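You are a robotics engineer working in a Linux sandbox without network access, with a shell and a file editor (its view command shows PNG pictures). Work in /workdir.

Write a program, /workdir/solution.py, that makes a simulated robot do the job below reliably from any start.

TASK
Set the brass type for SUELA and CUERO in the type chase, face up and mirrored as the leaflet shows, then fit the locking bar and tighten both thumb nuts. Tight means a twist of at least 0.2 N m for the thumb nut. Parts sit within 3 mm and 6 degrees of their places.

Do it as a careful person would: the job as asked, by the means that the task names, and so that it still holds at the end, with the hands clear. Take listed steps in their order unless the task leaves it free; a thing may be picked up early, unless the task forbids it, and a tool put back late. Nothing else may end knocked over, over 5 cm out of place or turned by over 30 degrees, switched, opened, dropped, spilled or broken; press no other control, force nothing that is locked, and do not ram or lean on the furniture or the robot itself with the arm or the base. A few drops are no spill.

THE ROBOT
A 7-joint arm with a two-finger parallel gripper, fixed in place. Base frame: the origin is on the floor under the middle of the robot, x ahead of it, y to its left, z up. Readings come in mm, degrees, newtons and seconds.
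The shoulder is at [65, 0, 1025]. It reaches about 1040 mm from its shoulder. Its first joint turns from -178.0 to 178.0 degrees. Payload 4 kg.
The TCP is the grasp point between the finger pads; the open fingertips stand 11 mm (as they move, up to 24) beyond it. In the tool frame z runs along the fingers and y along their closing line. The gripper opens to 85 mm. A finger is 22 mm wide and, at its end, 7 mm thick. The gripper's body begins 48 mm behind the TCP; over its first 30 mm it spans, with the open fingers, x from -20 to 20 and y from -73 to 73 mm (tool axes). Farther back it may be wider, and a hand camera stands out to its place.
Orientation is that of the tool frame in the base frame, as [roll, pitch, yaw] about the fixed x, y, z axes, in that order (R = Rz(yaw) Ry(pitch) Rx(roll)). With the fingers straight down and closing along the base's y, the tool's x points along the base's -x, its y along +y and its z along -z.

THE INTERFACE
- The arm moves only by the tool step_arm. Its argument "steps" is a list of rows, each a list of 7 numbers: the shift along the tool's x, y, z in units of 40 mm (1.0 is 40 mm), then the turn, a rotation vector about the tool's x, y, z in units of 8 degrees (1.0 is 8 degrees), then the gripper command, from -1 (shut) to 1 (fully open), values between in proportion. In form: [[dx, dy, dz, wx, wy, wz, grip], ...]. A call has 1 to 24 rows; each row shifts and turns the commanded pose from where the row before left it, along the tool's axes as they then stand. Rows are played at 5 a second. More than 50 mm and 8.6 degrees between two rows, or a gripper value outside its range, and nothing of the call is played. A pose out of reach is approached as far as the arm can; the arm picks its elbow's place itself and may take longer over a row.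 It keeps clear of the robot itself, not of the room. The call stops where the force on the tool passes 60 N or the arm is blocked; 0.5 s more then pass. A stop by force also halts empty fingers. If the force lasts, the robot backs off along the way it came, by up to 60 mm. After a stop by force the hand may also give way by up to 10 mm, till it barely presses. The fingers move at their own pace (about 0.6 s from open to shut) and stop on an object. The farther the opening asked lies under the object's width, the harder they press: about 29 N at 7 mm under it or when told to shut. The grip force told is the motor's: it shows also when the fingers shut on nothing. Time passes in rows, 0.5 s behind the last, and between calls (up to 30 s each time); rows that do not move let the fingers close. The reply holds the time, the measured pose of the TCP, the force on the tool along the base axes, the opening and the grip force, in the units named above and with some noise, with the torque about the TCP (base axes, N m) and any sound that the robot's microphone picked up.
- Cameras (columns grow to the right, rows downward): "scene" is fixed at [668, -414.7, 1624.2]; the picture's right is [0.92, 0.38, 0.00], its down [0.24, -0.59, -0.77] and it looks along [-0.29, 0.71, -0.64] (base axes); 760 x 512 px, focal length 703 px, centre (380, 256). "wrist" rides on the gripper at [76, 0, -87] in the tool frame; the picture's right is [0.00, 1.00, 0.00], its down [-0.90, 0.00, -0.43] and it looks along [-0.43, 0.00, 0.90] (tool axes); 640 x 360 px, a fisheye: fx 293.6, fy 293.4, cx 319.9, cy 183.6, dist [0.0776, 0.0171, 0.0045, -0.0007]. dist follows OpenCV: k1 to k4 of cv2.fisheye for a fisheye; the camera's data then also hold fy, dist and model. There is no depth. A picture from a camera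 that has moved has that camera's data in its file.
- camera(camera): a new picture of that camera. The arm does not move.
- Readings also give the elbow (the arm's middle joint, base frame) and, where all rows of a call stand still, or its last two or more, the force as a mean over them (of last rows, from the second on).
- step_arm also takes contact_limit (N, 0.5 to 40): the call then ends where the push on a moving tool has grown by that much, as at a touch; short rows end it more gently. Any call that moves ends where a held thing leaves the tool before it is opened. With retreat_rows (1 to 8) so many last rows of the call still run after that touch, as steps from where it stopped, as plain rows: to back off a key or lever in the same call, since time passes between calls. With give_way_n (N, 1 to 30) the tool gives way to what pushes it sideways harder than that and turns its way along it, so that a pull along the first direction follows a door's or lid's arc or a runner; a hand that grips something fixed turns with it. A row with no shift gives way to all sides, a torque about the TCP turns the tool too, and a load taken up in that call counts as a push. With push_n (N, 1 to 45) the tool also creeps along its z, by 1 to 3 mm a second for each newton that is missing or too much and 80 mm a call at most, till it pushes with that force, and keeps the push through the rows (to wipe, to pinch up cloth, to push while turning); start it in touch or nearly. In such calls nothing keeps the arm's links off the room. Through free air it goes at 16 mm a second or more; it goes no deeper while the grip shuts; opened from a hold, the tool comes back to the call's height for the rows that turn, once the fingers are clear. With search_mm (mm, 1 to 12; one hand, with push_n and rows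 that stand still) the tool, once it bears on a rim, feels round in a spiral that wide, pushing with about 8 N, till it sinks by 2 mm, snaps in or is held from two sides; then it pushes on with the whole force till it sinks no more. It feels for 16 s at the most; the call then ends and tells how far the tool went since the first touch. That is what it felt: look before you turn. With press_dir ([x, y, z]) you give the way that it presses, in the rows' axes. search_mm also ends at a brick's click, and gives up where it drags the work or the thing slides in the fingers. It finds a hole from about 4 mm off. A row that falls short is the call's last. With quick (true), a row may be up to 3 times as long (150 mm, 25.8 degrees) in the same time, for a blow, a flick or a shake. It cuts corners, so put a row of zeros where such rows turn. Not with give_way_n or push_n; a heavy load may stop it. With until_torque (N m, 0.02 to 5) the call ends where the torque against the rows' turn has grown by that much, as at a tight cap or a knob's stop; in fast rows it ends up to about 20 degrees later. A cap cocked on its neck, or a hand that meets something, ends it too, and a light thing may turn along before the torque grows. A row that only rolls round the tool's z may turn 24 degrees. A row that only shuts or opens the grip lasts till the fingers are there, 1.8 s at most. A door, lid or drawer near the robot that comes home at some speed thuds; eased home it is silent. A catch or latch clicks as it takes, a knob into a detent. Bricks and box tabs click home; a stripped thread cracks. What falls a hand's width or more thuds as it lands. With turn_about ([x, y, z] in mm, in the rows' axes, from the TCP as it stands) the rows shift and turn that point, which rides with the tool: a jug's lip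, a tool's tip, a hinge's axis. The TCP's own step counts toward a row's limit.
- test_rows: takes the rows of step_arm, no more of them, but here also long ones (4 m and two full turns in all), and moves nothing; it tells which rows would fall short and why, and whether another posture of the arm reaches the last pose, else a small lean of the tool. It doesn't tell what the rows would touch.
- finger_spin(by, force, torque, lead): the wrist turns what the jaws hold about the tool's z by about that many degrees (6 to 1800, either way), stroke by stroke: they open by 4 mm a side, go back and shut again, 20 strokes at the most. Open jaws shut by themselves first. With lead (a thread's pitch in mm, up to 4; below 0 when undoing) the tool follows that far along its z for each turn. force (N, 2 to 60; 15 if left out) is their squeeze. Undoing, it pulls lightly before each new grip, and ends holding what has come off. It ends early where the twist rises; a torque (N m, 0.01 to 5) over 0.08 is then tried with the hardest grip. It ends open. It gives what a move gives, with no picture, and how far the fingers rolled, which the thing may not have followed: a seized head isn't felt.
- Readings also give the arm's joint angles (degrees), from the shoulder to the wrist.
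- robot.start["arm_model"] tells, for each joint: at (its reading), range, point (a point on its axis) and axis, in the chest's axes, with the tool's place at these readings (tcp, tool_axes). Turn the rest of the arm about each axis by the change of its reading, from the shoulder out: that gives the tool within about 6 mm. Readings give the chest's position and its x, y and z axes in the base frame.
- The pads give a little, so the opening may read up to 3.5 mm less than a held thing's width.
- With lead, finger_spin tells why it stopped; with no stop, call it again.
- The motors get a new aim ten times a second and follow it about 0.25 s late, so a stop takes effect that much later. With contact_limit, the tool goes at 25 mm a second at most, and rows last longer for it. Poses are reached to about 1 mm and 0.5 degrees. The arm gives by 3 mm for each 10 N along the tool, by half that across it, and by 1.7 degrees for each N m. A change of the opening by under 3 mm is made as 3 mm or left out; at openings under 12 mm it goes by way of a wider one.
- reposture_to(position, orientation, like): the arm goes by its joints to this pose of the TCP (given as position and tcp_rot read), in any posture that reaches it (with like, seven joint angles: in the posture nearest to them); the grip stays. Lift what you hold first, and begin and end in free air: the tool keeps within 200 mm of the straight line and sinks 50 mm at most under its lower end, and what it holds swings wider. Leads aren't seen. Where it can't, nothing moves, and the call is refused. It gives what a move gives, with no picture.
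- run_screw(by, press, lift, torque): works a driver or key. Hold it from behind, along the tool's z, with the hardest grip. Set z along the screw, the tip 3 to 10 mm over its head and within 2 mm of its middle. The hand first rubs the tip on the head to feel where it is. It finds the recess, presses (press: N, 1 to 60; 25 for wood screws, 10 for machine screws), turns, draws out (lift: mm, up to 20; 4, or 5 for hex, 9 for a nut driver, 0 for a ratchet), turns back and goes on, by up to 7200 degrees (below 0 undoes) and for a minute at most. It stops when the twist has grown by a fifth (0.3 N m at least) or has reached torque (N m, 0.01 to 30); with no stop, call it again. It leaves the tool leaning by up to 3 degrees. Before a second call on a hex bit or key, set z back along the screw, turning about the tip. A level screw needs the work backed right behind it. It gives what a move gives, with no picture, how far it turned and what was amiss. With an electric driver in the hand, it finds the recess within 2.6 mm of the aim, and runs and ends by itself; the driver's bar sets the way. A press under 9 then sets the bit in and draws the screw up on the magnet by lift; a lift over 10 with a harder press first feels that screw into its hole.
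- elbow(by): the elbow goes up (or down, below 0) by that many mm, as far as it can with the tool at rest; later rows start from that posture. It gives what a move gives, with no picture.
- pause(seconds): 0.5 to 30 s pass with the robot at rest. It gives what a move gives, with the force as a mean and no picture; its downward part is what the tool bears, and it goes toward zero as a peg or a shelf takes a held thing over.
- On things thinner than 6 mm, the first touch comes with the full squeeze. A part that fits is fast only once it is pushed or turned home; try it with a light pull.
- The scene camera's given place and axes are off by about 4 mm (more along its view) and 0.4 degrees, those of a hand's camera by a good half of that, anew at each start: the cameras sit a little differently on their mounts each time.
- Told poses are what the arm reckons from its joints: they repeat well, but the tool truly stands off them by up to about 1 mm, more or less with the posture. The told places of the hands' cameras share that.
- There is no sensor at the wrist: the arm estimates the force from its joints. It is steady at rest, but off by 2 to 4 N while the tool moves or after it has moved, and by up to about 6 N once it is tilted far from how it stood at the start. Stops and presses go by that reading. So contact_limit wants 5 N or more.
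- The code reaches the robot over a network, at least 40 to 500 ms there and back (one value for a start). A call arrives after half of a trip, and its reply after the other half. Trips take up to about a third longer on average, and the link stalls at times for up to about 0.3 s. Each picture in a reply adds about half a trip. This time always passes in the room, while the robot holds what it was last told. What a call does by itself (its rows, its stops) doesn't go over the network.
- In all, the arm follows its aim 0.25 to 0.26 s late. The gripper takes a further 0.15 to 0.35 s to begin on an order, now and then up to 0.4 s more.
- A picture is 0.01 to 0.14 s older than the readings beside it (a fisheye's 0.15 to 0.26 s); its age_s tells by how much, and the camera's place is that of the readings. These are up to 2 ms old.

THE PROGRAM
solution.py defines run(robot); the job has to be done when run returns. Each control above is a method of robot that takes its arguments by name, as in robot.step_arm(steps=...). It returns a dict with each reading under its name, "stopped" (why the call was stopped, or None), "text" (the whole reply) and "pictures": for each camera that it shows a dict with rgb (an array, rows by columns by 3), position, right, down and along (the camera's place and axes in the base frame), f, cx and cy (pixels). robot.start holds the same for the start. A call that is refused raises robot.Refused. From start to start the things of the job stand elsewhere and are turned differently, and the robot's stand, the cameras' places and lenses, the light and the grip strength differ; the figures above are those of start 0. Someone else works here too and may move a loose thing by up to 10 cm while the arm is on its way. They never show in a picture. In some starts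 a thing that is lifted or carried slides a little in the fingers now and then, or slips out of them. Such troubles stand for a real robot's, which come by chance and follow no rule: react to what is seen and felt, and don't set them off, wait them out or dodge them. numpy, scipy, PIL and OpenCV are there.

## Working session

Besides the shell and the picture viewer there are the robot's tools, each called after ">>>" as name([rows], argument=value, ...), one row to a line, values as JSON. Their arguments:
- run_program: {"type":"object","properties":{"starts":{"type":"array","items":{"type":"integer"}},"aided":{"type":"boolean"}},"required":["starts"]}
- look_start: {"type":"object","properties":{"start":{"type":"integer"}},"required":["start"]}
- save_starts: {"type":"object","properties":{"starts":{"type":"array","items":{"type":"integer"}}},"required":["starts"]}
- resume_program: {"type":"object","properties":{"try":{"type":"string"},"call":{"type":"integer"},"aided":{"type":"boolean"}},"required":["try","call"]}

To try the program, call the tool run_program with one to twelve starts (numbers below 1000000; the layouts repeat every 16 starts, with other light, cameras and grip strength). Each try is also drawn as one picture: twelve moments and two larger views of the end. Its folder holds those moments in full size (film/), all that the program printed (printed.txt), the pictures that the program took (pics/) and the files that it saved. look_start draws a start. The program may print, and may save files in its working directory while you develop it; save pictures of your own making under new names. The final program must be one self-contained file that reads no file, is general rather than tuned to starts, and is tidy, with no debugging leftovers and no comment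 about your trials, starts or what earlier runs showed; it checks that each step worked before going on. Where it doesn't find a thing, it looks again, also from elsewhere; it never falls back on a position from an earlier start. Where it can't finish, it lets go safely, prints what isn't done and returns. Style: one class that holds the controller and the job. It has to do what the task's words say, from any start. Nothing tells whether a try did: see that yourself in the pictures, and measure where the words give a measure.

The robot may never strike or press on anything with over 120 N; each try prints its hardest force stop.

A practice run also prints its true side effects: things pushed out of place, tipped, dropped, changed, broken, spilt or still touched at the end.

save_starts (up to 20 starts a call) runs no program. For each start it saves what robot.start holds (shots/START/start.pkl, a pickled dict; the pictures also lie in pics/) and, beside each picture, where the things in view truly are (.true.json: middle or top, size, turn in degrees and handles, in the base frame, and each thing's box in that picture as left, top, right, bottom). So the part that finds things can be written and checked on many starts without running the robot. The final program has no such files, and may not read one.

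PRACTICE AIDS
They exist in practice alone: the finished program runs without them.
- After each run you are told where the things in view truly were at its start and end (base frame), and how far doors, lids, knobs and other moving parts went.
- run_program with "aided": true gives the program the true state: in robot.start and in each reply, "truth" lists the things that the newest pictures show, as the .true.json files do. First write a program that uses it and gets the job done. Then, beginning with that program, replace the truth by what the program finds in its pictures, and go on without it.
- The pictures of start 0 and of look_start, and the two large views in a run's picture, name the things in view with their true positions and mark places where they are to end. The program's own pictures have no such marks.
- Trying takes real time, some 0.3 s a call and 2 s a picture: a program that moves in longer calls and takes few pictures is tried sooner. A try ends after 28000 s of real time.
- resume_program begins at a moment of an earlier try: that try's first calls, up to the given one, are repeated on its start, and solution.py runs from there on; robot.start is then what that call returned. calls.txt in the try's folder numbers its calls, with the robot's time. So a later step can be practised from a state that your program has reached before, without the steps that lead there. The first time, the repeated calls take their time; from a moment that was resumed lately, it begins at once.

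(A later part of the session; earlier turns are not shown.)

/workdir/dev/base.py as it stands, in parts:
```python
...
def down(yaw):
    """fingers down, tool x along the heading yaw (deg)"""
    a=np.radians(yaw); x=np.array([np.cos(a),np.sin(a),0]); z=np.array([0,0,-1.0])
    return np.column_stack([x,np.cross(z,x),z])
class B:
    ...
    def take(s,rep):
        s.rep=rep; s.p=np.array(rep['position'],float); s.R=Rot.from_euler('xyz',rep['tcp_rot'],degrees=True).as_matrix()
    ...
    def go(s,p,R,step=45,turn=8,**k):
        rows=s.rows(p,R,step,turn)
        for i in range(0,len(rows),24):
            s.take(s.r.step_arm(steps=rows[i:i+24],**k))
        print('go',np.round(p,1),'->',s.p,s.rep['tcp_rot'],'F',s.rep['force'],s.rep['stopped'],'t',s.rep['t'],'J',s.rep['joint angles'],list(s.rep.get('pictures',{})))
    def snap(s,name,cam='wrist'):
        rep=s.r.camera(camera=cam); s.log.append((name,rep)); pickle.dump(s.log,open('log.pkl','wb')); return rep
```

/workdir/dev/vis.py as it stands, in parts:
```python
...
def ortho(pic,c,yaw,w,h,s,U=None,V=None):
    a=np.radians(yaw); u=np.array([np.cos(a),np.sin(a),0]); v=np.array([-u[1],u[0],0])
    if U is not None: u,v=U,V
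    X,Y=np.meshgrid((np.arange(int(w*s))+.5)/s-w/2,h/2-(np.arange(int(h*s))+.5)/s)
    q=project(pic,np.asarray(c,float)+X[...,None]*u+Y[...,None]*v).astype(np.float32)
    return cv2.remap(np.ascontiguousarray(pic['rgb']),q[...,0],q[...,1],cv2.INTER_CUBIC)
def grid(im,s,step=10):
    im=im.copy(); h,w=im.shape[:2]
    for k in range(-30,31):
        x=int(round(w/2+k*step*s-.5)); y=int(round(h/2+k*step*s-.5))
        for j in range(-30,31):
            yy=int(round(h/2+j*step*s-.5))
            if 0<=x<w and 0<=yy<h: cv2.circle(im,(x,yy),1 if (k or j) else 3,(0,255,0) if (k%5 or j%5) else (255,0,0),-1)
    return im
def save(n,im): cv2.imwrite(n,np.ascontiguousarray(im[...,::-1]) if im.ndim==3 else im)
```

View /workdir/dev/v.png

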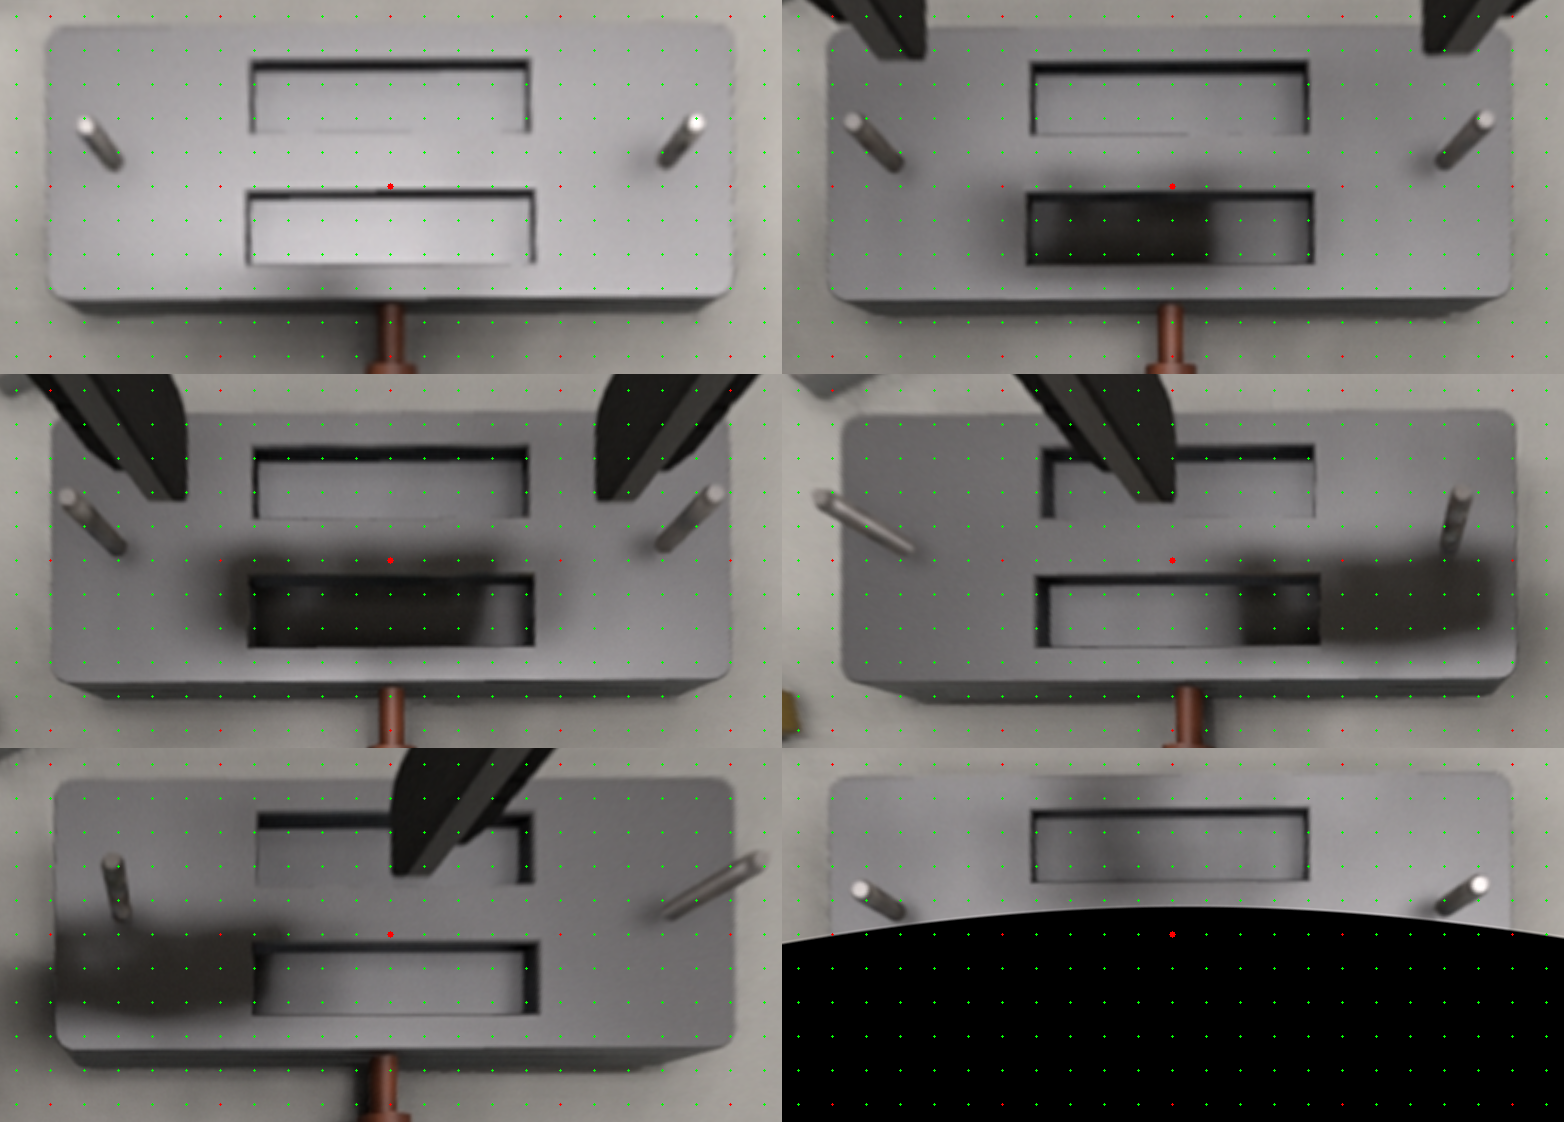

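View /workdir/dev/v2.png

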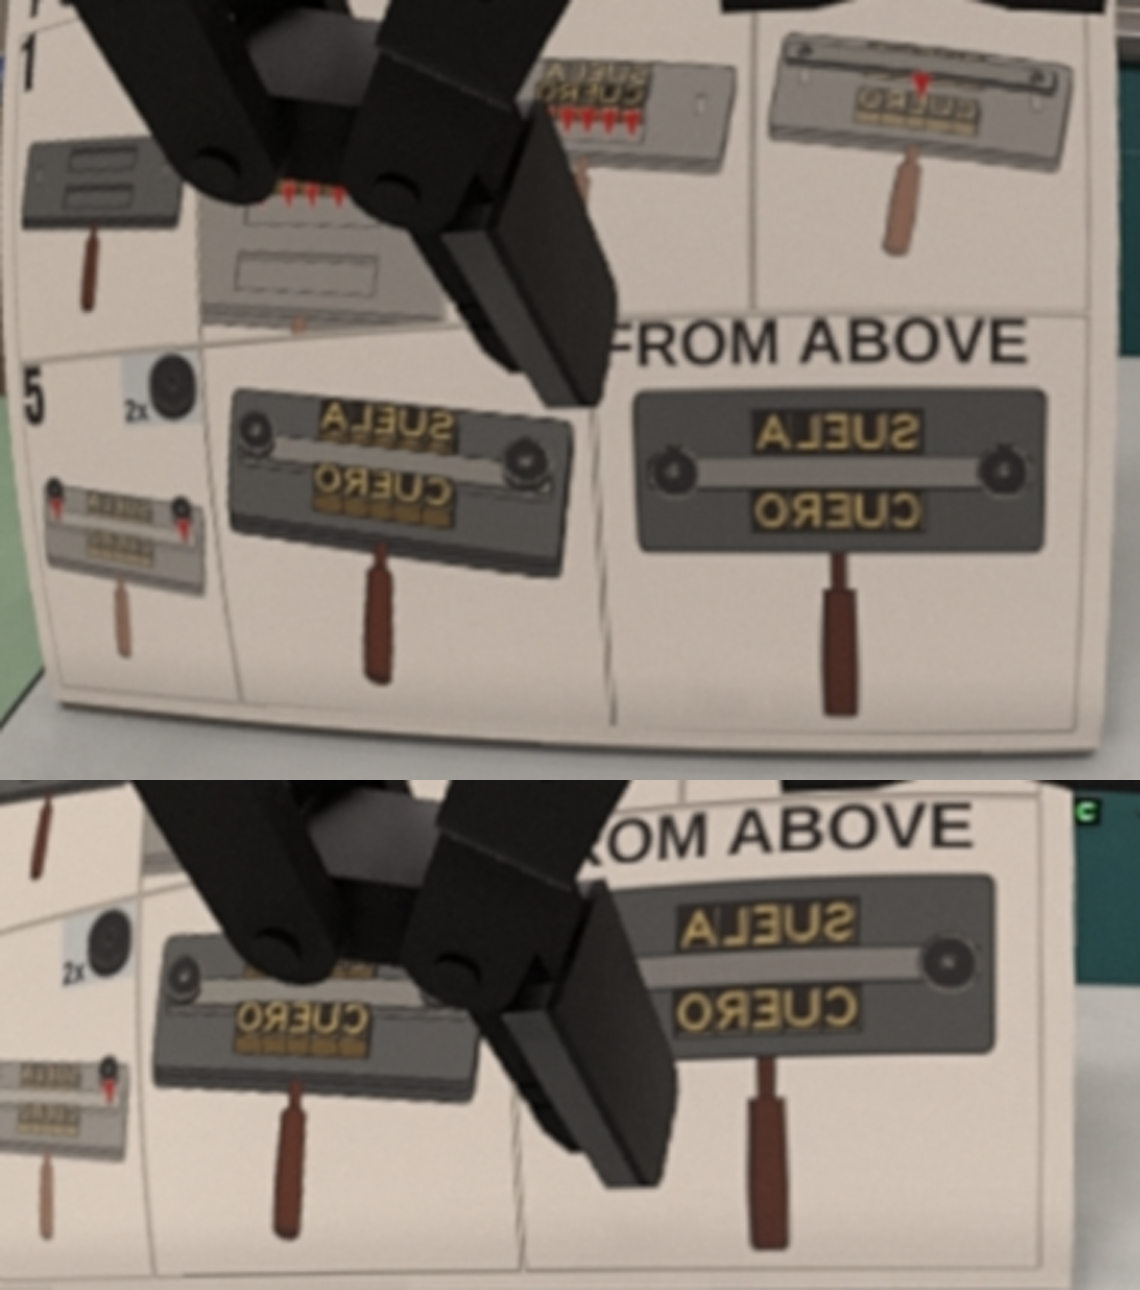

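```bash
cd /workdir; cat dev/base.py > solution.py; cat >> solution.py <<'E'
def run(robot):
    b=B(robot); Z=np.array([0,0,1.])
    TT=robot.start['truth']
    T={t['name']:t for t in TT}
    c=np.array(T['type chase']['centre']); ya=np.radians(T['type chase']['yaw'])
    u=np.array([np.cos(ya),np.sin(ya),0]); v=np.array([-u[1],u[0],0])
    c=c+v*44; c[2]=0
    R=down(-45)
    b.go(b.p,down(100)); b.go(b.p,down(20)); b.go(c+Z*900,R)
    # small steps
    for d in ([0.2,0,0],[0.2,0,0],[0.2,0,0],[0,0.3,0],[0,0.3,0],[0,0,0],[0,0,0],[0,0,0.3],[0,0,-1],[-1,0,0],[0,0,0],[5,0,0],[0,0,0],[0,0,0]):
        p0=b.p.copy(); R0=b.R.copy()
        b.take(robot.step_arm(steps=[[d[0]/40,d[1]/40,d[2]/40,0,0,0,1]])); print(d,np.round(R0.T@(b.p-p0),2),b.rep['tcp_rot'],b.rep['force'],b.rep['t'])
    for k in range(6): b.go(c+Z*900,R)
    for i,t in enumerate(TT):
        if 'letter' in t['name'] or 'nut' in t['name']:
            p=np.array(t['centre']); p[2]=0
            b.go(b.p*[1,1,0]+Z*830,R)
            b.go(p-u*66+Z*830,R); b.go(p-u*66+Z*797,R); b.snap(f'{i}_'+t['name'])
    b.go(b.p*[1,1,0]+Z*830,R)
    p=np.array(T['thumb nut']['centre']); p[2]=0
    b.go(p+Z*830,R);b.go(p+Z*775,R); b.snap('nut low'); b.go(p+Z*775+u*25,R); b.snap('nut low2');b.go(p+Z*830,R)
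    b.go(c+Z*830,R)
    b.go(c+Z*800,R); b.snap('c0'); b.go(c+Z*800-u*76,R); b.snap('c1');  b.go(c+Z*800-u*150,R); b.snap('c2'); 
    b.go(c+Z*830,down(45)); b.go(c+Z*800,down(135)); b.snap('c3'); b.go(c+Z*800+u*76,down(135)); b.snap('c4')
    p=np.array(T['locking bar']['centre']); p[2]=0; yb=np.radians(T['locking bar']['yaw']); ub=np.array([np.cos(yb),np.sin(yb),0])
    b.go(p+Z*830,down(T['locking bar']['yaw']+180)); b.go(p+Z*780,down(T['locking bar']['yaw']+180)); b.snap('bar'); b.go(p+Z*780-ub*70,down(T['locking bar']['yaw']+180)); b.snap('bar2')
    b.go(b.p+Z*70,down(135))
    p=c-v*70+u*100
    b.go(p+Z*830,down(135))
    for g in (1,0,-0.3,-0.53,-1):
        b.grip=g; b.go(p+Z*775,down(135)); b.take(robot.step_arm(steps=[[0,0,0,0,0,0,g]])); print(b.rep['opening'],b.rep['finger_force']); b.snap(f'grip{g}')
        b.take(robot.step_arm(steps=[[0,0,0.05,0,0,0,g]]*15,contact_limit=6)); print(b.rep['text'])
    b.go(p+Z*830,down(135)); b.snap('s','scene')
E
```

```text
(no output)
```

>>> run_program(starts=[9], aided=true)

```text
start 9: the program ran to its end; ended at 151 s after 127 calls; force stops 0; side effects: none; picture: runs/004_start9/film.png
truly, at the start (base frame, mm): letter s type middle [540.0, 159.0, 752.0], turned 177.0 degrees; letter u type middle [218.0, 327.0, 752.0], turned 81.0 degrees; letter e type middle [561.0, 274.0, 752.0], turned 139.0 degrees; letter l type middle [303.0, 623.0, 752.0], turned -155.0 degrees; letter a type middle [609.0, 348.0, 752.0], turned -1.0 degrees; letter c type middle [175.0, 438.0, 752.0], turned 59.0 degrees; letter u type middle [464.0, 242.0, 752.0], turned 9.0 degrees; letter e type middle [388.0, 514.0, 752.0], turned -10.0 degrees; letter r type middle [730.0, 350.0, 752.0], turned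 -92.0 degrees; letter o type middle [195.0, 487.0, 752.0], turned -126.0 degrees; locking bar middle [456.0, 512.0, 744.0], turned -41.0 degrees; thumb nut middle [130.0, 490.0, 747.0], turned -101.0 degrees; thumb nut middle [554.0, 368.0, 747.0], turned 89.0 degrees; type chase middle [362.0, 377.0, 760.0], turned -45.0 degrees; letter m type middle [276.0, 545.0, 752.0], turned -51.0 degrees; letter t type middle [488.0, 163.0, 752.0], turned -35.0 degrees
truly, at the end (base frame, mm): letter s type middle [540.0, 159.0, 752.0], turned 177.0 degrees; letter u type middle [218.0, 327.0, 752.0], turned 81.0 degrees; letter e type middle [561.0, 274.0, 752.0], turned 139.0 degrees; letter l type middle [303.0, 623.0, 752.0], turned -155.0 degrees; letter a type middle [609.0, 348.0, 752.0], turned -1.0 degrees; letter c type middle [175.0, 438.0, 752.0], turned 59.0 degrees; letter u type middle [464.0, 242.0, 752.0], turned 9.0 degrees; letter r type middle [730.0, 350.0, 752.0], turned -92.0 degrees; letter o type middle [195.0, 487.0, 752.0], turned -126.0 degrees; locking bar middle [456.0, 512.0, 744.0], turned -41.0 degrees; thumb nut middle [130.0, 490.0, 747.0], turned -101.0 degrees; thumb nut middle [554.0, 368.0, 747.0], turned 89.0 degrees; type chase middle [362.0, 377.0, 761.0], turned -45.0 degrees; letter t type middle [488.0, 163.0, 752.0], turned -35.0 degrees; heel lift middle [619.0, 135.0, 744.0], turned -10.0 degrees; letter m type middle [276.0, 545.0, 752.0], turned -51.0 degrees

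chest axes: [[1.0, 0.0, 0.0], [0.0, 1.0, 0.0], [0.0, 0.0, 1.0]]
stopped in row 4: the force on the tool changed by as much as was asked; the commanded pose now lies on the row's line, as far along as the tool got
go [414.3 287.9 775. ] -> [414.7 288.1 774.6] [-179.9, 0.2, 135.1] F [-1.0, -0.2, -0.7] None t 137.1 J [34.4, 41.6, -7.0, 103.6, 8.4, 35.4, 88.6] []
30.0 0.0
t: 140.5
position: [414.2, 288.0, 763.4]
tcp_rot: [-179.9, 0.2, 135.1]
force: [-0.4, 0.1, 0.4]
wrist_torque: [-0.08, 0.03, 0.0]
opening: 30.0
finger_force: 0.0
joint angles: [34.5, 42.8, -6.9, 103.9, 8.7, 33.9, 88.3]
elbow: [298.1, 157.1, 1333.9]
joints allow a turn about the tool's z of: [330.0, -130.0]
chest position: [-0.0, 0.0, 1024.7]
chest axes: [[1.0, 0.0, 0.0], [0.0, 1.0, 0.0], [0.0, 0.0, 1.0]]
stopped in row 8: the force on the tool changed by as much as was asked; the commanded pose now lies on the row's line, as far along as the tool got
go [414.3 287.9 775. ] -> [414.7 287.8 774.9] [179.8, -0.2, 135.1] F [-0.3, 0.4, -1.0] None t 141.9 J [33.6, 41.5, -7.7, 103.8, 8.4, 35.1, 88.9] []
19.9 0.0
t: 145.1
position: [414.5, 288.1, 764.3]
tcp_rot: [179.9, -0.2, 135.1]
force: [0.5, 0.7, 0.9]
wrist_torque: [-0.15, 0.11, 0.05]
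opening: 19.9
finger_force: 0.1
joint angles: [33.8, 42.8, -7.5, 104.0, 8.8, 33.7, 88.5]
elbow: [300.0, 154.0, 1333.9]
joints allow a turn about the tool's z of: [330.0, -130.0]
chest position: [-0.0, 0.0, 1024.7]
chest axes: [[1.0, 0.0, 0.0], [0.0, 1.0, 0.0], [0.0, 0.0, 1.0]]
stopped in row 8: the force on the tool changed by as much as was asked; the commanded pose now lies on the row's line, as far along as the tool got
go [414.3 287.9 775. ] -> [414.3 287.5 774.7] [-179.9, 0.0, 134.7] F [0.8, 0.3, -0.2] None t 146.5 J [33.8, 41.5, -7.6, 103.7, 8.7, 35.4, 88.1] []
0.0 27.2
t: 149.7
position: [414.8, 287.8, 763.9]
tcp_rot: [-179.9, 0.0, 134.7]
force: [-0.3, -0.5, 1.6]
wrist_torque: [0.02, 0.03, -0.02]
opening: 0.0
finger_force: 27.5
joint angles: [34.0, 42.8, -7.4, 103.9, 9.0, 33.9, 87.8]
elbow: [300.0, 154.9, 1333.7]
joints allow a turn about the tool's z of: [330.0, -130.0]
chest position: [-0.0, 0.0, 1024.7]
chest axes: [[1.0, 0.0, 0.0], [0.0, 1.0, 0.0], [0.0, 0.0, 1.0]]
stopped in row 8: the force on the tool changed by as much as was asked; the commanded pose now lies on the row's line, as far along as the tool got
go [414.3 287.9 830. ] -> [414.1 288.  830.2] [179.8, 0.0, 135.3] F [-1.0, -0.2, -0.5] None t 150.8 J [32.5, 35.6, -9.7, 101.8, 8.3, 43.2, 88.8] []
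```

```bash
cd /workdir; head -24 runs/004_start9/printed.txt | cut -c1-170; grep -A3 -E '^t: ' runs/004_start9/printed.txt | grep -E 'position|force'; python3 - <<'E'
import sys; sys.path.insert(0,'dev')
from vis import *
L=pickle.load(open('runs/004_start9/log.pkl','rb'))
ims=[]
for n,r in L:
    if 'letter' in n:
        nm=n.split('_')[1]
        pic=r['pictures']['wrist']
        t=min([t for t in r['truth'] if t['name']==nm],key=lambda t:np.linalg.norm(np.array(t['centre'])-pic['position']))
        ims.append(grid(ortho(pic,t['centre'][:2]+[763],t['yaw'],34,34,11),11,5))
save('dev/v.png',np.vstack([np.hstack(ims[i:i+4]) for i in (0,4,8)]))
D=dict(L); print(D.keys())
im=lambda n:D[n]['pictures']['wrist']['rgb']
save('dev/v2.png',np.vstack([np.hstack([im(a),im(b)]) for a,b in [('11_thumb nut','nut low'),('nut low2','bar'),('bar2','grip-0.53'),('c0','c1')]]))
E
```

```text
go [ 310.   355.  1039.6] -> [ 309.2  355.5 1039.5] [179.9, 0.1, 99.7] F [-0.7, 0.2, -1.1] None t 2.6 J [63.3, 17.8, 11.7, 86.5, -3.5, 76.1, 48.4] []
go [ 309.2  355.5 1039.5] -> [ 310.6  355.2 1040.1] [-179.9, 0.0, 19.9] F [-1.3, 0.9, -0.4] None t 5.2 J [73.4, 18.5, 26.2, 86.8, -8.4, 76.6, -26.4] []
go [393.1 408.1 900. ] -> [392.4 407.9 898.8] [179.8, -0.2, -44.6] F [-0.3, 0.0, -0.5] None t 7.7 J [72.2, 40.3, 37.5, 83.2, -25.5, 65.3, -75.1] []
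[0.2, 0, 0] [-0.42  0.28 -0.4 ] [179.9, -0.2, -44.4] [-0.3, 0.3, -0.2] 8.6
[0.2, 0, 0] [0. 0. 0.] [179.9, -0.2, -44.4] [-0.3, 0.3, -0.2] 9.4
[0.2, 0, 0] [-0.  -0.   0.1] [179.9, -0.2, -44.4] [-0.3, 0.3, -0.1] 10.2
[0, 0.3, 0] [0. 0. 0.] [179.9, -0.2, -44.4] [-0.2, 0.2, -0.1] 11.1
[0, 0.3, 0] [0. 0. 0.] [179.9, -0.2, -44.4] [-0.3, 0.2, -0.2] 11.9
[0, 0, 0] [0. 0. 0.] [179.9, -0.2, -44.4] [-0.2, 0.2, -0.2] 12.8
[0, 0, 0] [0. 0. 0.] [179.9, -0.2, -44.4] [-0.2, 0.3, -0.3] 13.6
[0, 0, 0.3] [0. 0. 0.] [179.9, -0.2, -44.4] [-0.2, 0.3, -0.2] 14.5
[0, 0, -1] [ 0.29  0.   -1.1 ] [179.9, -0.2, -44.4] [-0.1, 0.4, -0.4] 15.3
[-1, 0, 0] [-0.93  0.77  0.1 ] [179.9, -0.2, -44.4] [-0.1, 0.5, -0.4] 16.2
[0, 0, 0] [ 0.07 -0.07 -0.1 ] [179.9, -0.2, -44.4] [-0.1, 0.4, -0.4] 17.0
[5, 0, 0] [ 4.95 -0.37  0.02] [179.9, -0.1, -44.4] [-0.2, 0.0, -0.4] 17.8
[0, 0, 0] [-0.14 -0.   -0.1 ] [179.9, -0.2, -44.4] [-0.3, 0.1, -0.4] 18.7
[0, 0, 0] [0. 0. 0.] [179.9, -0.2, -44.4] [-0.2, 0.0, -0.5] 19.5
go [393.1 408.1 900. ] -> [393.1 408.1 899.7] [-179.9, 0.0, -45.1] F [-0.6, -1.6, -0.7] None t 20.3 J [72.1, 40.1, 37.5, 83.4, -25.7, 65.0, -75.4] []
go [393.1 408.1 900. ] -> [393.2 408.  899.6] [-179.9, 0.1, -45.2] F [-0.8, -1.6, -0.6] None t 21.3 J [72.1, 40.1, 37.5, 83.4, -25.7, 65.0, -75.4] []
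go [393.1 408.1 900. ] -> [393.4 408.  900.8] [-179.9, 0.1, -45.2] F [-0.5, -1.5, -1.0] None t 22.2 J [72.1, 40.1, 37.5, 83.4, -25.6, 65.1, -75.5] []
go [393.1 408.1 900. ] -> [392.9 408.3 899.6] [179.7, 0.4, -44.7] F [0.1, -0.9, -0.4] None t 23.0 J [71.6, 40.3, 37.1, 83.0, -25.8, 65.6, -74.9] []
go [393.1 408.1 900. ] -> [392.7 408.3 899.6] [179.8, -0.3, -45.2] F [0.3, -1.0, -0.4] None t 23.9 J [72.3, 40.4, 37.6, 83.0, -25.4, 65.5, -75.8] []
go [393.1 408.1 900. ] -> [393.2 408.  900.7] [-179.9, 0.1, -44.6] F [0.4, -0.6, -1.0] None t 24.7 J [72.0, 40.0, 37.3, 83.3, -25.5, 65.1, -75.0] []
go [393.2 408.  830. ] -> [393.7 407.7 829.8] [-179.8, 0.1, -45.1] F [-0.4, 0.9, 0.3] None t 25.9 J [71.2, 45.6, 35.8, 88.0, -30.3, 56.1, -71.7] []
position: [415.5, 288.9, 769.7]
force: [-0.2, 0.4, 1.1]
position: [417.0, 291.1, 780.5]
force: [-1.3, 1.4, -0.9]
position: [414.2, 288.0, 763.4]
force: [-0.4, 0.1, 0.4]
position: [414.5, 288.1, 764.3]
force: [0.5, 0.7, 0.9]
position: [414.8, 287.8, 763.9]
force: [-0.3, -0.5, 1.6]
dict_keys(['0_letter s type', '1_letter u type', '2_letter e type', '3_letter l type', '4_letter a type', '5_letter c type', '6_letter u type', '7_letter e type', '8_letter r type', '9_letter o type', '11_thumb nut', '12_thumb nut', '14_letter m type', '15_letter t type', 'nut low', 'nut low2', 'c0', 'c1', 'c2', 'c3', 'c4', 'bar', 'bar2', 'grip1', 'grip0', 'grip-0.3', 'grip-0.53', 'grip-1', 's'])
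```

View /workdir/dev/v.png

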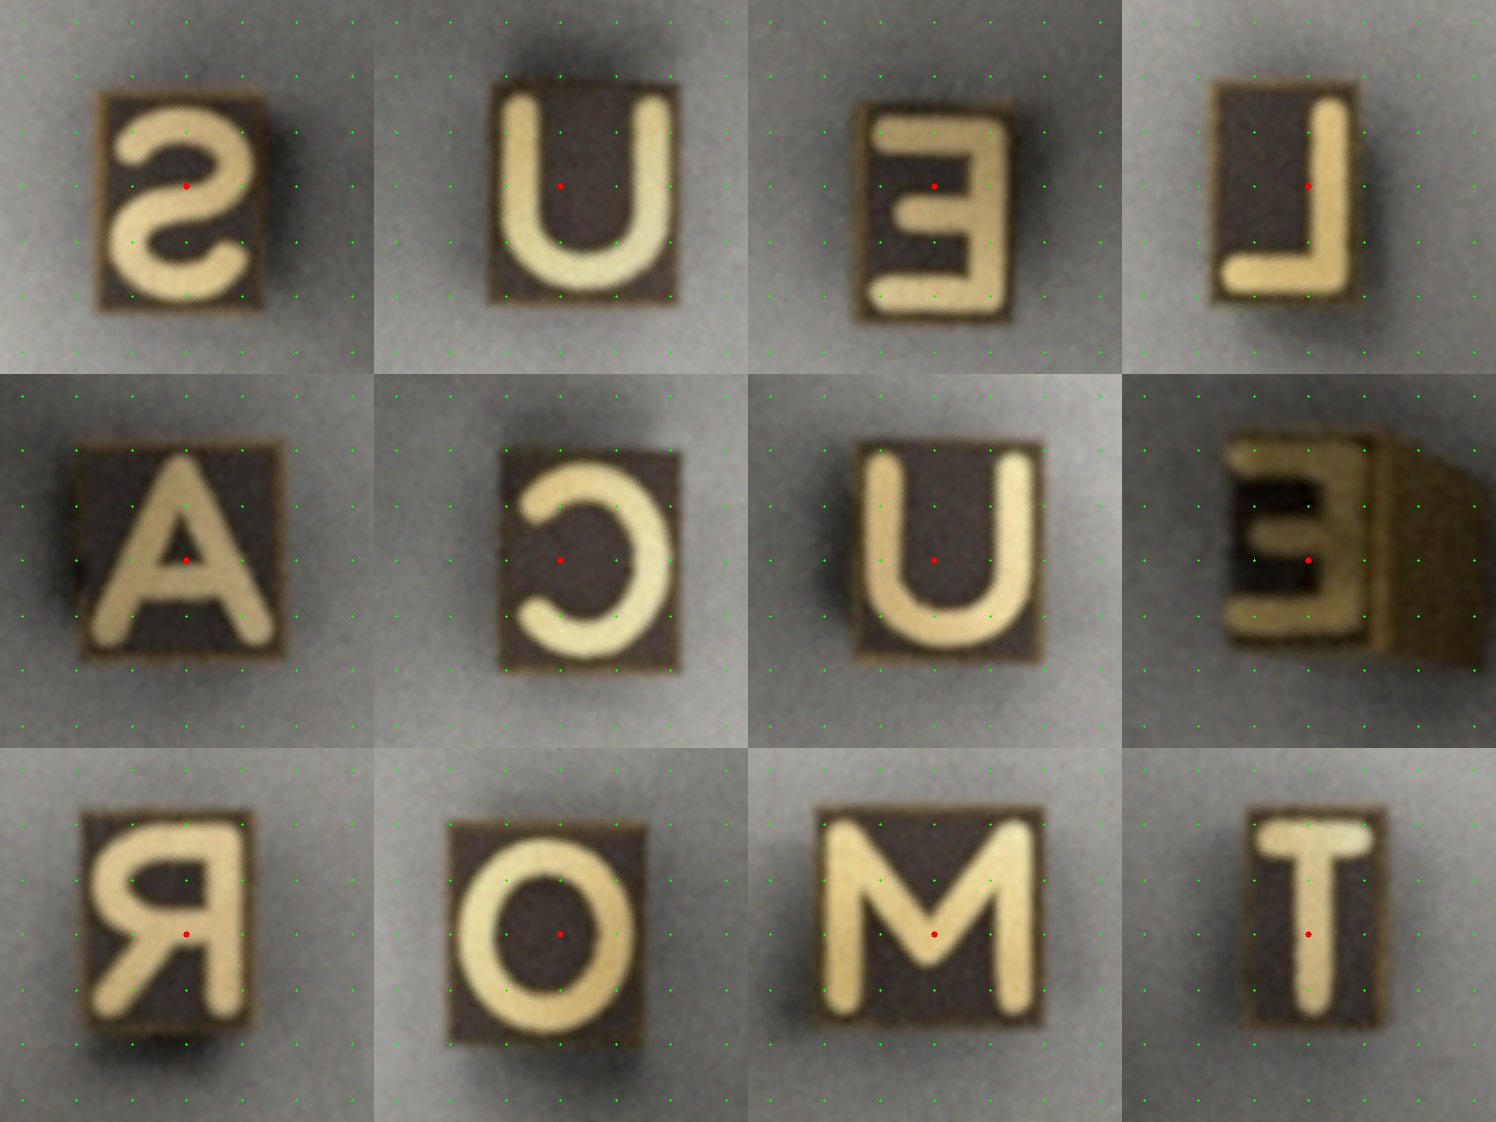

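View /workdir/dev/v2.png

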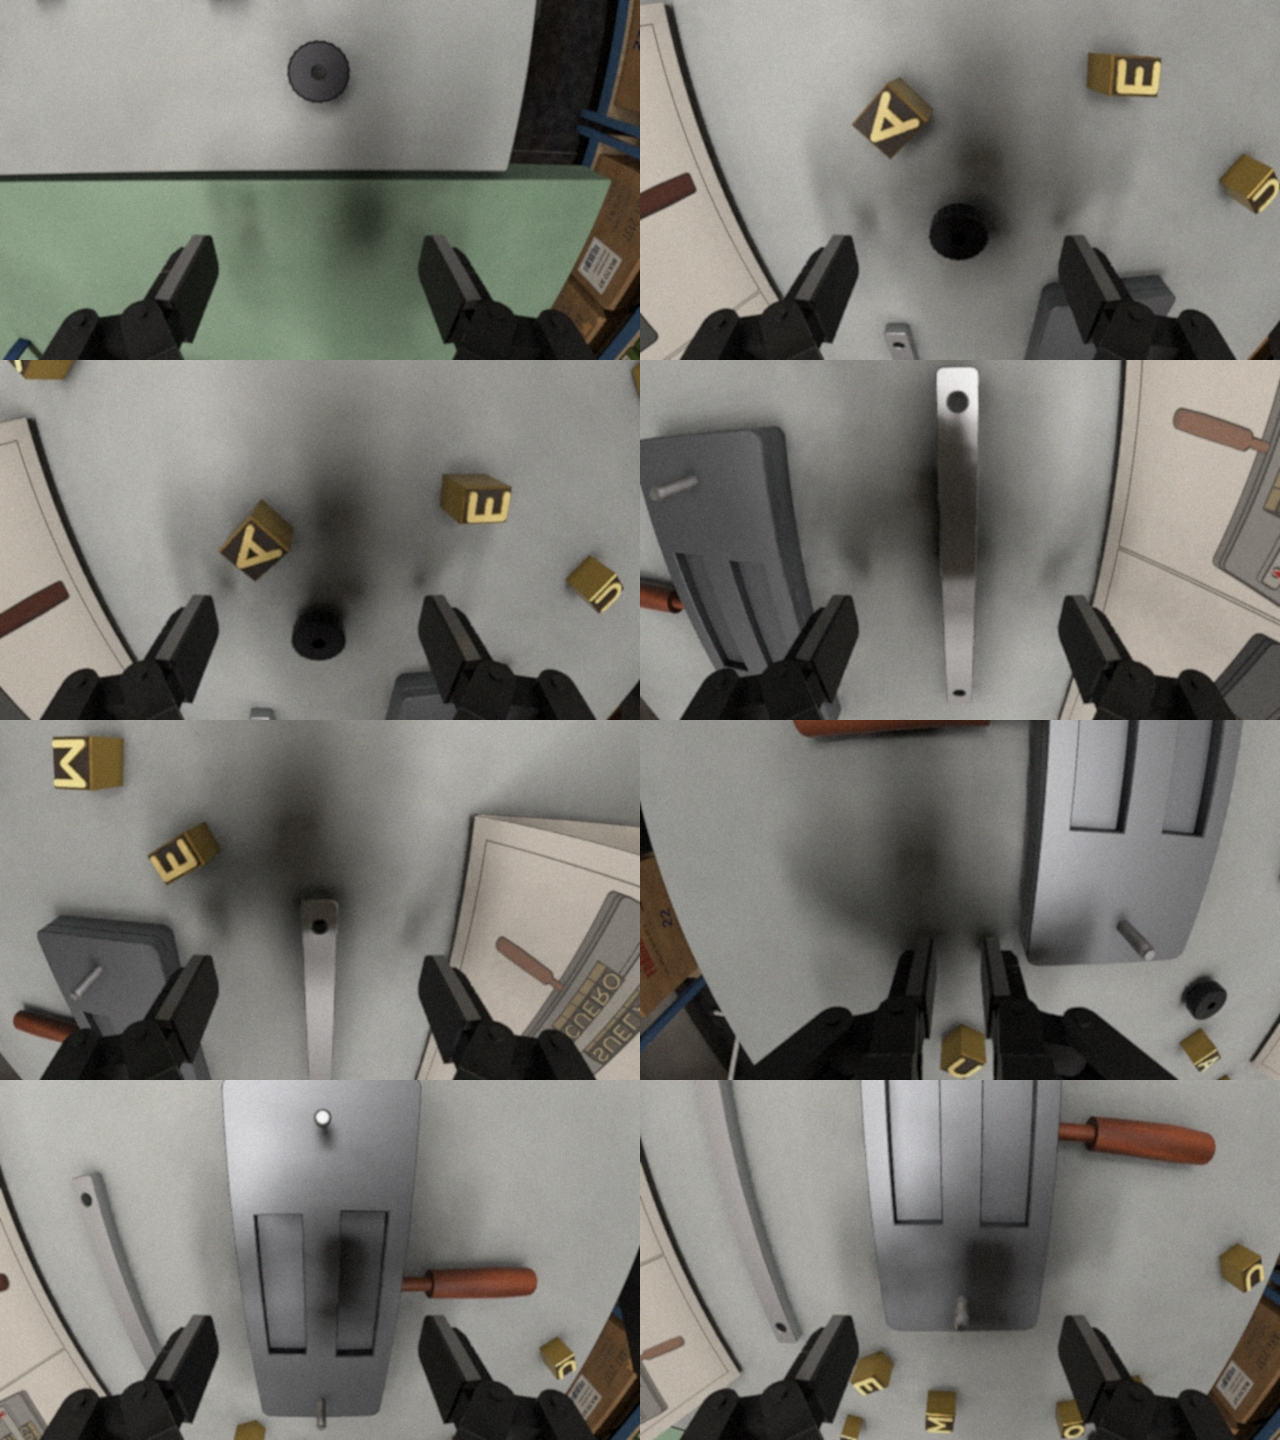

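```bash
cd /workdir; cat dev/base.py > solution.py; cat >> solution.py <<'E'
def run(robot):
    b=B(robot); Z=np.array([0,0,1.])
    cp=b.p.copy(); cR=b.R.copy()
    def play(rows,tag='',**k):
        nonlocal cp,cR
        rows=[[*(np.array(r[:3])/40),*(np.array(r[3:6] if len(r)>3 else [0,0,0])/8),0.] for r in rows]
        rows=[[float(x) for x in r] for r in rows]
        for r in rows:
            cp=cp+cR@np.array(r[:3])*40; cR=cR@Rot.from_rotvec(np.array(r[3:6])*8,degrees=True).as_matrix()
        b.take(robot.step_arm(steps=rows,**k))
        print(tag,'err',np.round(cR.T@(b.p-cp),2),np.round(Rot.from_matrix(cR.T@b.R).as_rotvec(degrees=True),2),'F',b.rep['force'],b.rep['t'],b.rep['joint angles'],b.rep['stopped'] or '')
    play([[0,0,15,0,0,5]]*9,'go')
    for i in range(12): play([[.2,0,0]],'x.2')
    for i in range(10): play([[0,.3,0]],'y.3')
    for i in range(10): play([[0,0,1]],'z1')
    for i in range(6): play([[0,0,-10]],'up'); play([[0,0,2]]*5,'dn')
    for i in range(6): play([[0,0,-10]],'up'); play([[0,0,2]]*5,'dnC',contact_limit=8)
    for i in range(4): play([[0,0,-10]],'up'); play([[0,0,.45]]*22,'dnslow')
    for i in range(4): play([[0,0,-10]],'up'); play([[0,0,2]]*5+[[0,0,0]]*4,'dn+wait')
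    for i in range(4): play([[0,0,-10]],'up'); play([[0,0,2]]*5,'dnG',give_way_n=5)
    for i in range(6): play([[0,0,0,0,0,.2]],'yaw.2')
    for i in range(6): play([[0,(-1)**i*.6,0]],'y+-.6')
E
```

```text
(no output)
```

>>> run_program(starts=[9])

```text
start 9: the program ran to its end; ended at 116 s after 93 calls; force stops 0; side effects: none; picture: runs/005_start9/film.png
truly, at the start (base frame, mm): letter s type middle [540.0, 159.0, 752.0], turned 177.0 degrees; letter u type middle [218.0, 327.0, 752.0], turned 81.0 degrees; letter e type middle [561.0, 274.0, 752.0], turned 139.0 degrees; letter l type middle [303.0, 623.0, 752.0], turned -155.0 degrees; letter a type middle [609.0, 348.0, 752.0], turned -1.0 degrees; letter c type middle [175.0, 438.0, 752.0], turned 59.0 degrees; letter u type middle [464.0, 242.0, 752.0], turned 9.0 degrees; letter e type middle [388.0, 514.0, 752.0], turned -10.0 degrees; letter r type middle [730.0, 350.0, 752.0], turned -92.0 degrees; letter o type middle [195.0, 487.0, 752.0], turned -126.0 degrees; locking bar middle [456.0, 512.0, 744.0], turned -41.0 degrees; thumb nut middle [130.0, 490.0, 747.0], turned -101.0 degrees; thumb nut middle [554.0, 368.0, 747.0], turned 89.0 degrees; type chase middle [362.0, 377.0, 760.0], turned -45.0 degrees; letter m type middle [276.0, 545.0, 752.0], turned -51.0 degrees; letter t type middle [488.0, 163.0, 752.0], turned -35.0 degrees
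truly, at the end (base frame, mm): letter s type middle [540.0, 159.0, 752.0], turned 177.0 degrees; letter u type middle [218.0, 327.0, 752.0], turned 81.0 degrees; letter e type middle [561.0, 274.0, 752.0], turned 139.0 degrees; letter l type middle [303.0, 623.0, 752.0], turned -155.0 degrees; letter a type middle [609.0, 348.0, 752.0], turned -1.0 degrees; letter c type middle [175.0, 438.0, 752.0], turned 59.0 degrees; letter u type middle [464.0, 242.0, 752.0], turned 9.0 degrees; letter e type middle [388.0, 514.0, 752.0], turned -10.0 degrees; letter r type middle [730.0, 350.0, 752.0], turned -92.0 degrees; letter o type middle [195.0, 487.0, 752.0], turned -126.0 degrees; locking bar middle [456.0, 512.0, 744.0], turned -41.0 degrees; thumb nut middle [130.0, 490.0, 747.0], turned -101.0 degrees; thumb nut middle [554.0, 368.0, 747.0], turned 89.0 degrees; type chase middle [362.0, 377.0, 760.0], turned -45.0 degrees; letter m type middle [276.0, 545.0, 752.0], turned -51.0 degrees; letter t type middle [488.0, 163.0, 752.0], turned -35.0 degrees
-0.38 -4.7 ] [-0.1 -0.2 -0. ] F [-0.8, 1.1, -0.7] 93.9 [59.4, 25.6, 6.1, 100.4, -3.0, 54.1, 82.9] 
dn+wait err [-0.07  0.32 -4.7 ] [ 0.  -0.2  0. ] F [-0.7, 0.7, -0.3] 96.4 [59.2, 26.6, 5.9, 101.1, -3.0, 52.5, 82.9] 
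up err [-0.21 -0.1  -4.3 ] [ 0.  -0.2  0. ] F [0.2, 1.4, -1.1] 97.2 [59.2, 25.7, 5.8, 100.4, -2.8, 54.0, 82.8] 
dnG err [ 0.22  0.04 -4.5 ] [ 0.  -0.2  0. ] F [-0.3, 1.5, -0.5] 98.9 [59.1, 26.6, 5.6, 101.1, -2.9, 52.5, 82.7] 
up err [ 0.  -0.6 -4.9] [ 0.  -0.2  0. ] F [-0.4, 0.6, -1.2] 99.7 [59.0, 25.6, 5.6, 100.4, -2.7, 54.1, 82.6] 
dnG err [ 0.   -0.03 -4.5 ] [ 0.  -0.2  0. ] F [-0.5, 1.1, 0.3] 101.3 [58.8, 26.6, 5.4, 101.1, -2.7, 52.5, 82.6] 
up err [-0.28 -0.6  -5.1 ] [ 0.  -0.2  0. ] F [0.2, 0.4, -0.5] 102.2 [58.8, 25.6, 5.3, 100.4, -2.5, 54.1, 82.5] 
dnG err [ 0.22 -0.24 -4.8 ] [ 0.  -0.2  0. ] F [0.3, 0.7, -0.5] 103.8 [58.7, 26.6, 5.1, 101.1, -2.6, 52.5, 82.5] 
up err [ 0.15 -0.45 -4.8 ] [ 0.  -0.2  0. ] F [0.4, 0.6, -1.2] 104.6 [58.6, 25.7, 5.0, 100.4, -2.4, 54.0, 82.3] 
dnG err [-0.49 -0.53 -4.7 ] [ 0.  -0.2  0. ] F [0.3, 0.5, 0.6] 106.3 [58.5, 26.5, 4.9, 101.2, -2.4, 52.5, 82.4] 
yaw.2 err [-0.42 -0.45 -5.  ] [-0.  -0.2 -0.2] F [0.4, 0.4, 0.6] 107.1 [58.5, 26.5, 4.9, 101.2, -2.4, 52.5, 82.4] 
yaw.2 err [-0.56 -0.45 -3.9 ] [ 0.  -0.2  0.1] F [0.5, 0.3, 0.1] 108.0 [58.5, 26.6, 5.0, 101.3, -2.5, 52.3, 82.0] 
yaw.2 err [-0.64 -0.38 -4.1 ] [-0.  -0.2 -0.1] F [0.5, 0.4, 0.1] 108.8 [58.5, 26.5, 5.0, 101.3, -2.5, 52.3, 82.0] 
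yaw.2 err [-0.64 -0.37 -4.1 ] [ 0.  -0.2  0.2] F [0.4, 0.6, 0.3] 109.6 [58.6, 26.5, 5.1, 101.2, -2.6, 52.3, 81.5] 
yaw.2 err [-0.64 -0.37 -4.1 ] [ 0.  -0.2 -0. ] F [0.4, 0.6, 0.3] 110.5 [58.6, 26.5, 5.1, 101.3, -2.6, 52.3, 81.5] 
yaw.2 err [-0.64 -0.37 -4.1 ] [-0.  -0.2 -0.2] F [0.4, 0.5, 0.3] 111.3 [58.6, 26.5, 5.1, 101.3, -2.6, 52.3, 81.5] 
y+-.6 err [-0.57 -1.04 -4.1 ] [-0.  -0.2 -0.2] F [0.3, 0.6, 0.3] 112.2 [58.6, 26.5, 5.1, 101.3, -2.6, 52.3, 81.5] 
y+-.6 err [-0.64 -0.37 -4.1 ] [-0.  -0.2 -0.2] F [0.3, 0.6, 0.3] 113.0 [58.6, 26.5, 5.1, 101.3, -2.6, 52.3, 81.5] 
y+-.6 err [-0.64 -0.97 -4.1 ] [-0.  -0.2 -0.2] F [0.3, 0.6, 0.3] 113.9 [58.6, 26.5, 5.1, 101.3, -2.6, 52.3, 81.5] 
y+-.6 err [-0.64 -0.37 -4.1 ] [-0.  -0.2 -0.2] F [0.4, 0.6, 0.3] 114.7 [58.6, 26.5, 5.1, 101.3, -2.6, 52.3, 81.5] 
y+-.6 err [-0.57 -1.04 -4.1 ] [-0.  -0.2 -0.2] F [0.4, 0.6, 0.3] 115.6 [58.6, 26.5, 5.1, 101.3, -2.6, 52.3, 81.5] 
y+-.6 err [-0.64 -0.37 -4.1 ] [-0.  -0.2 -0.2] F [0.4, 0.6, 0.2] 116.4 [58.6, 26.5, 5.1, 101.3, -2.6, 52.3, 81.5]
```

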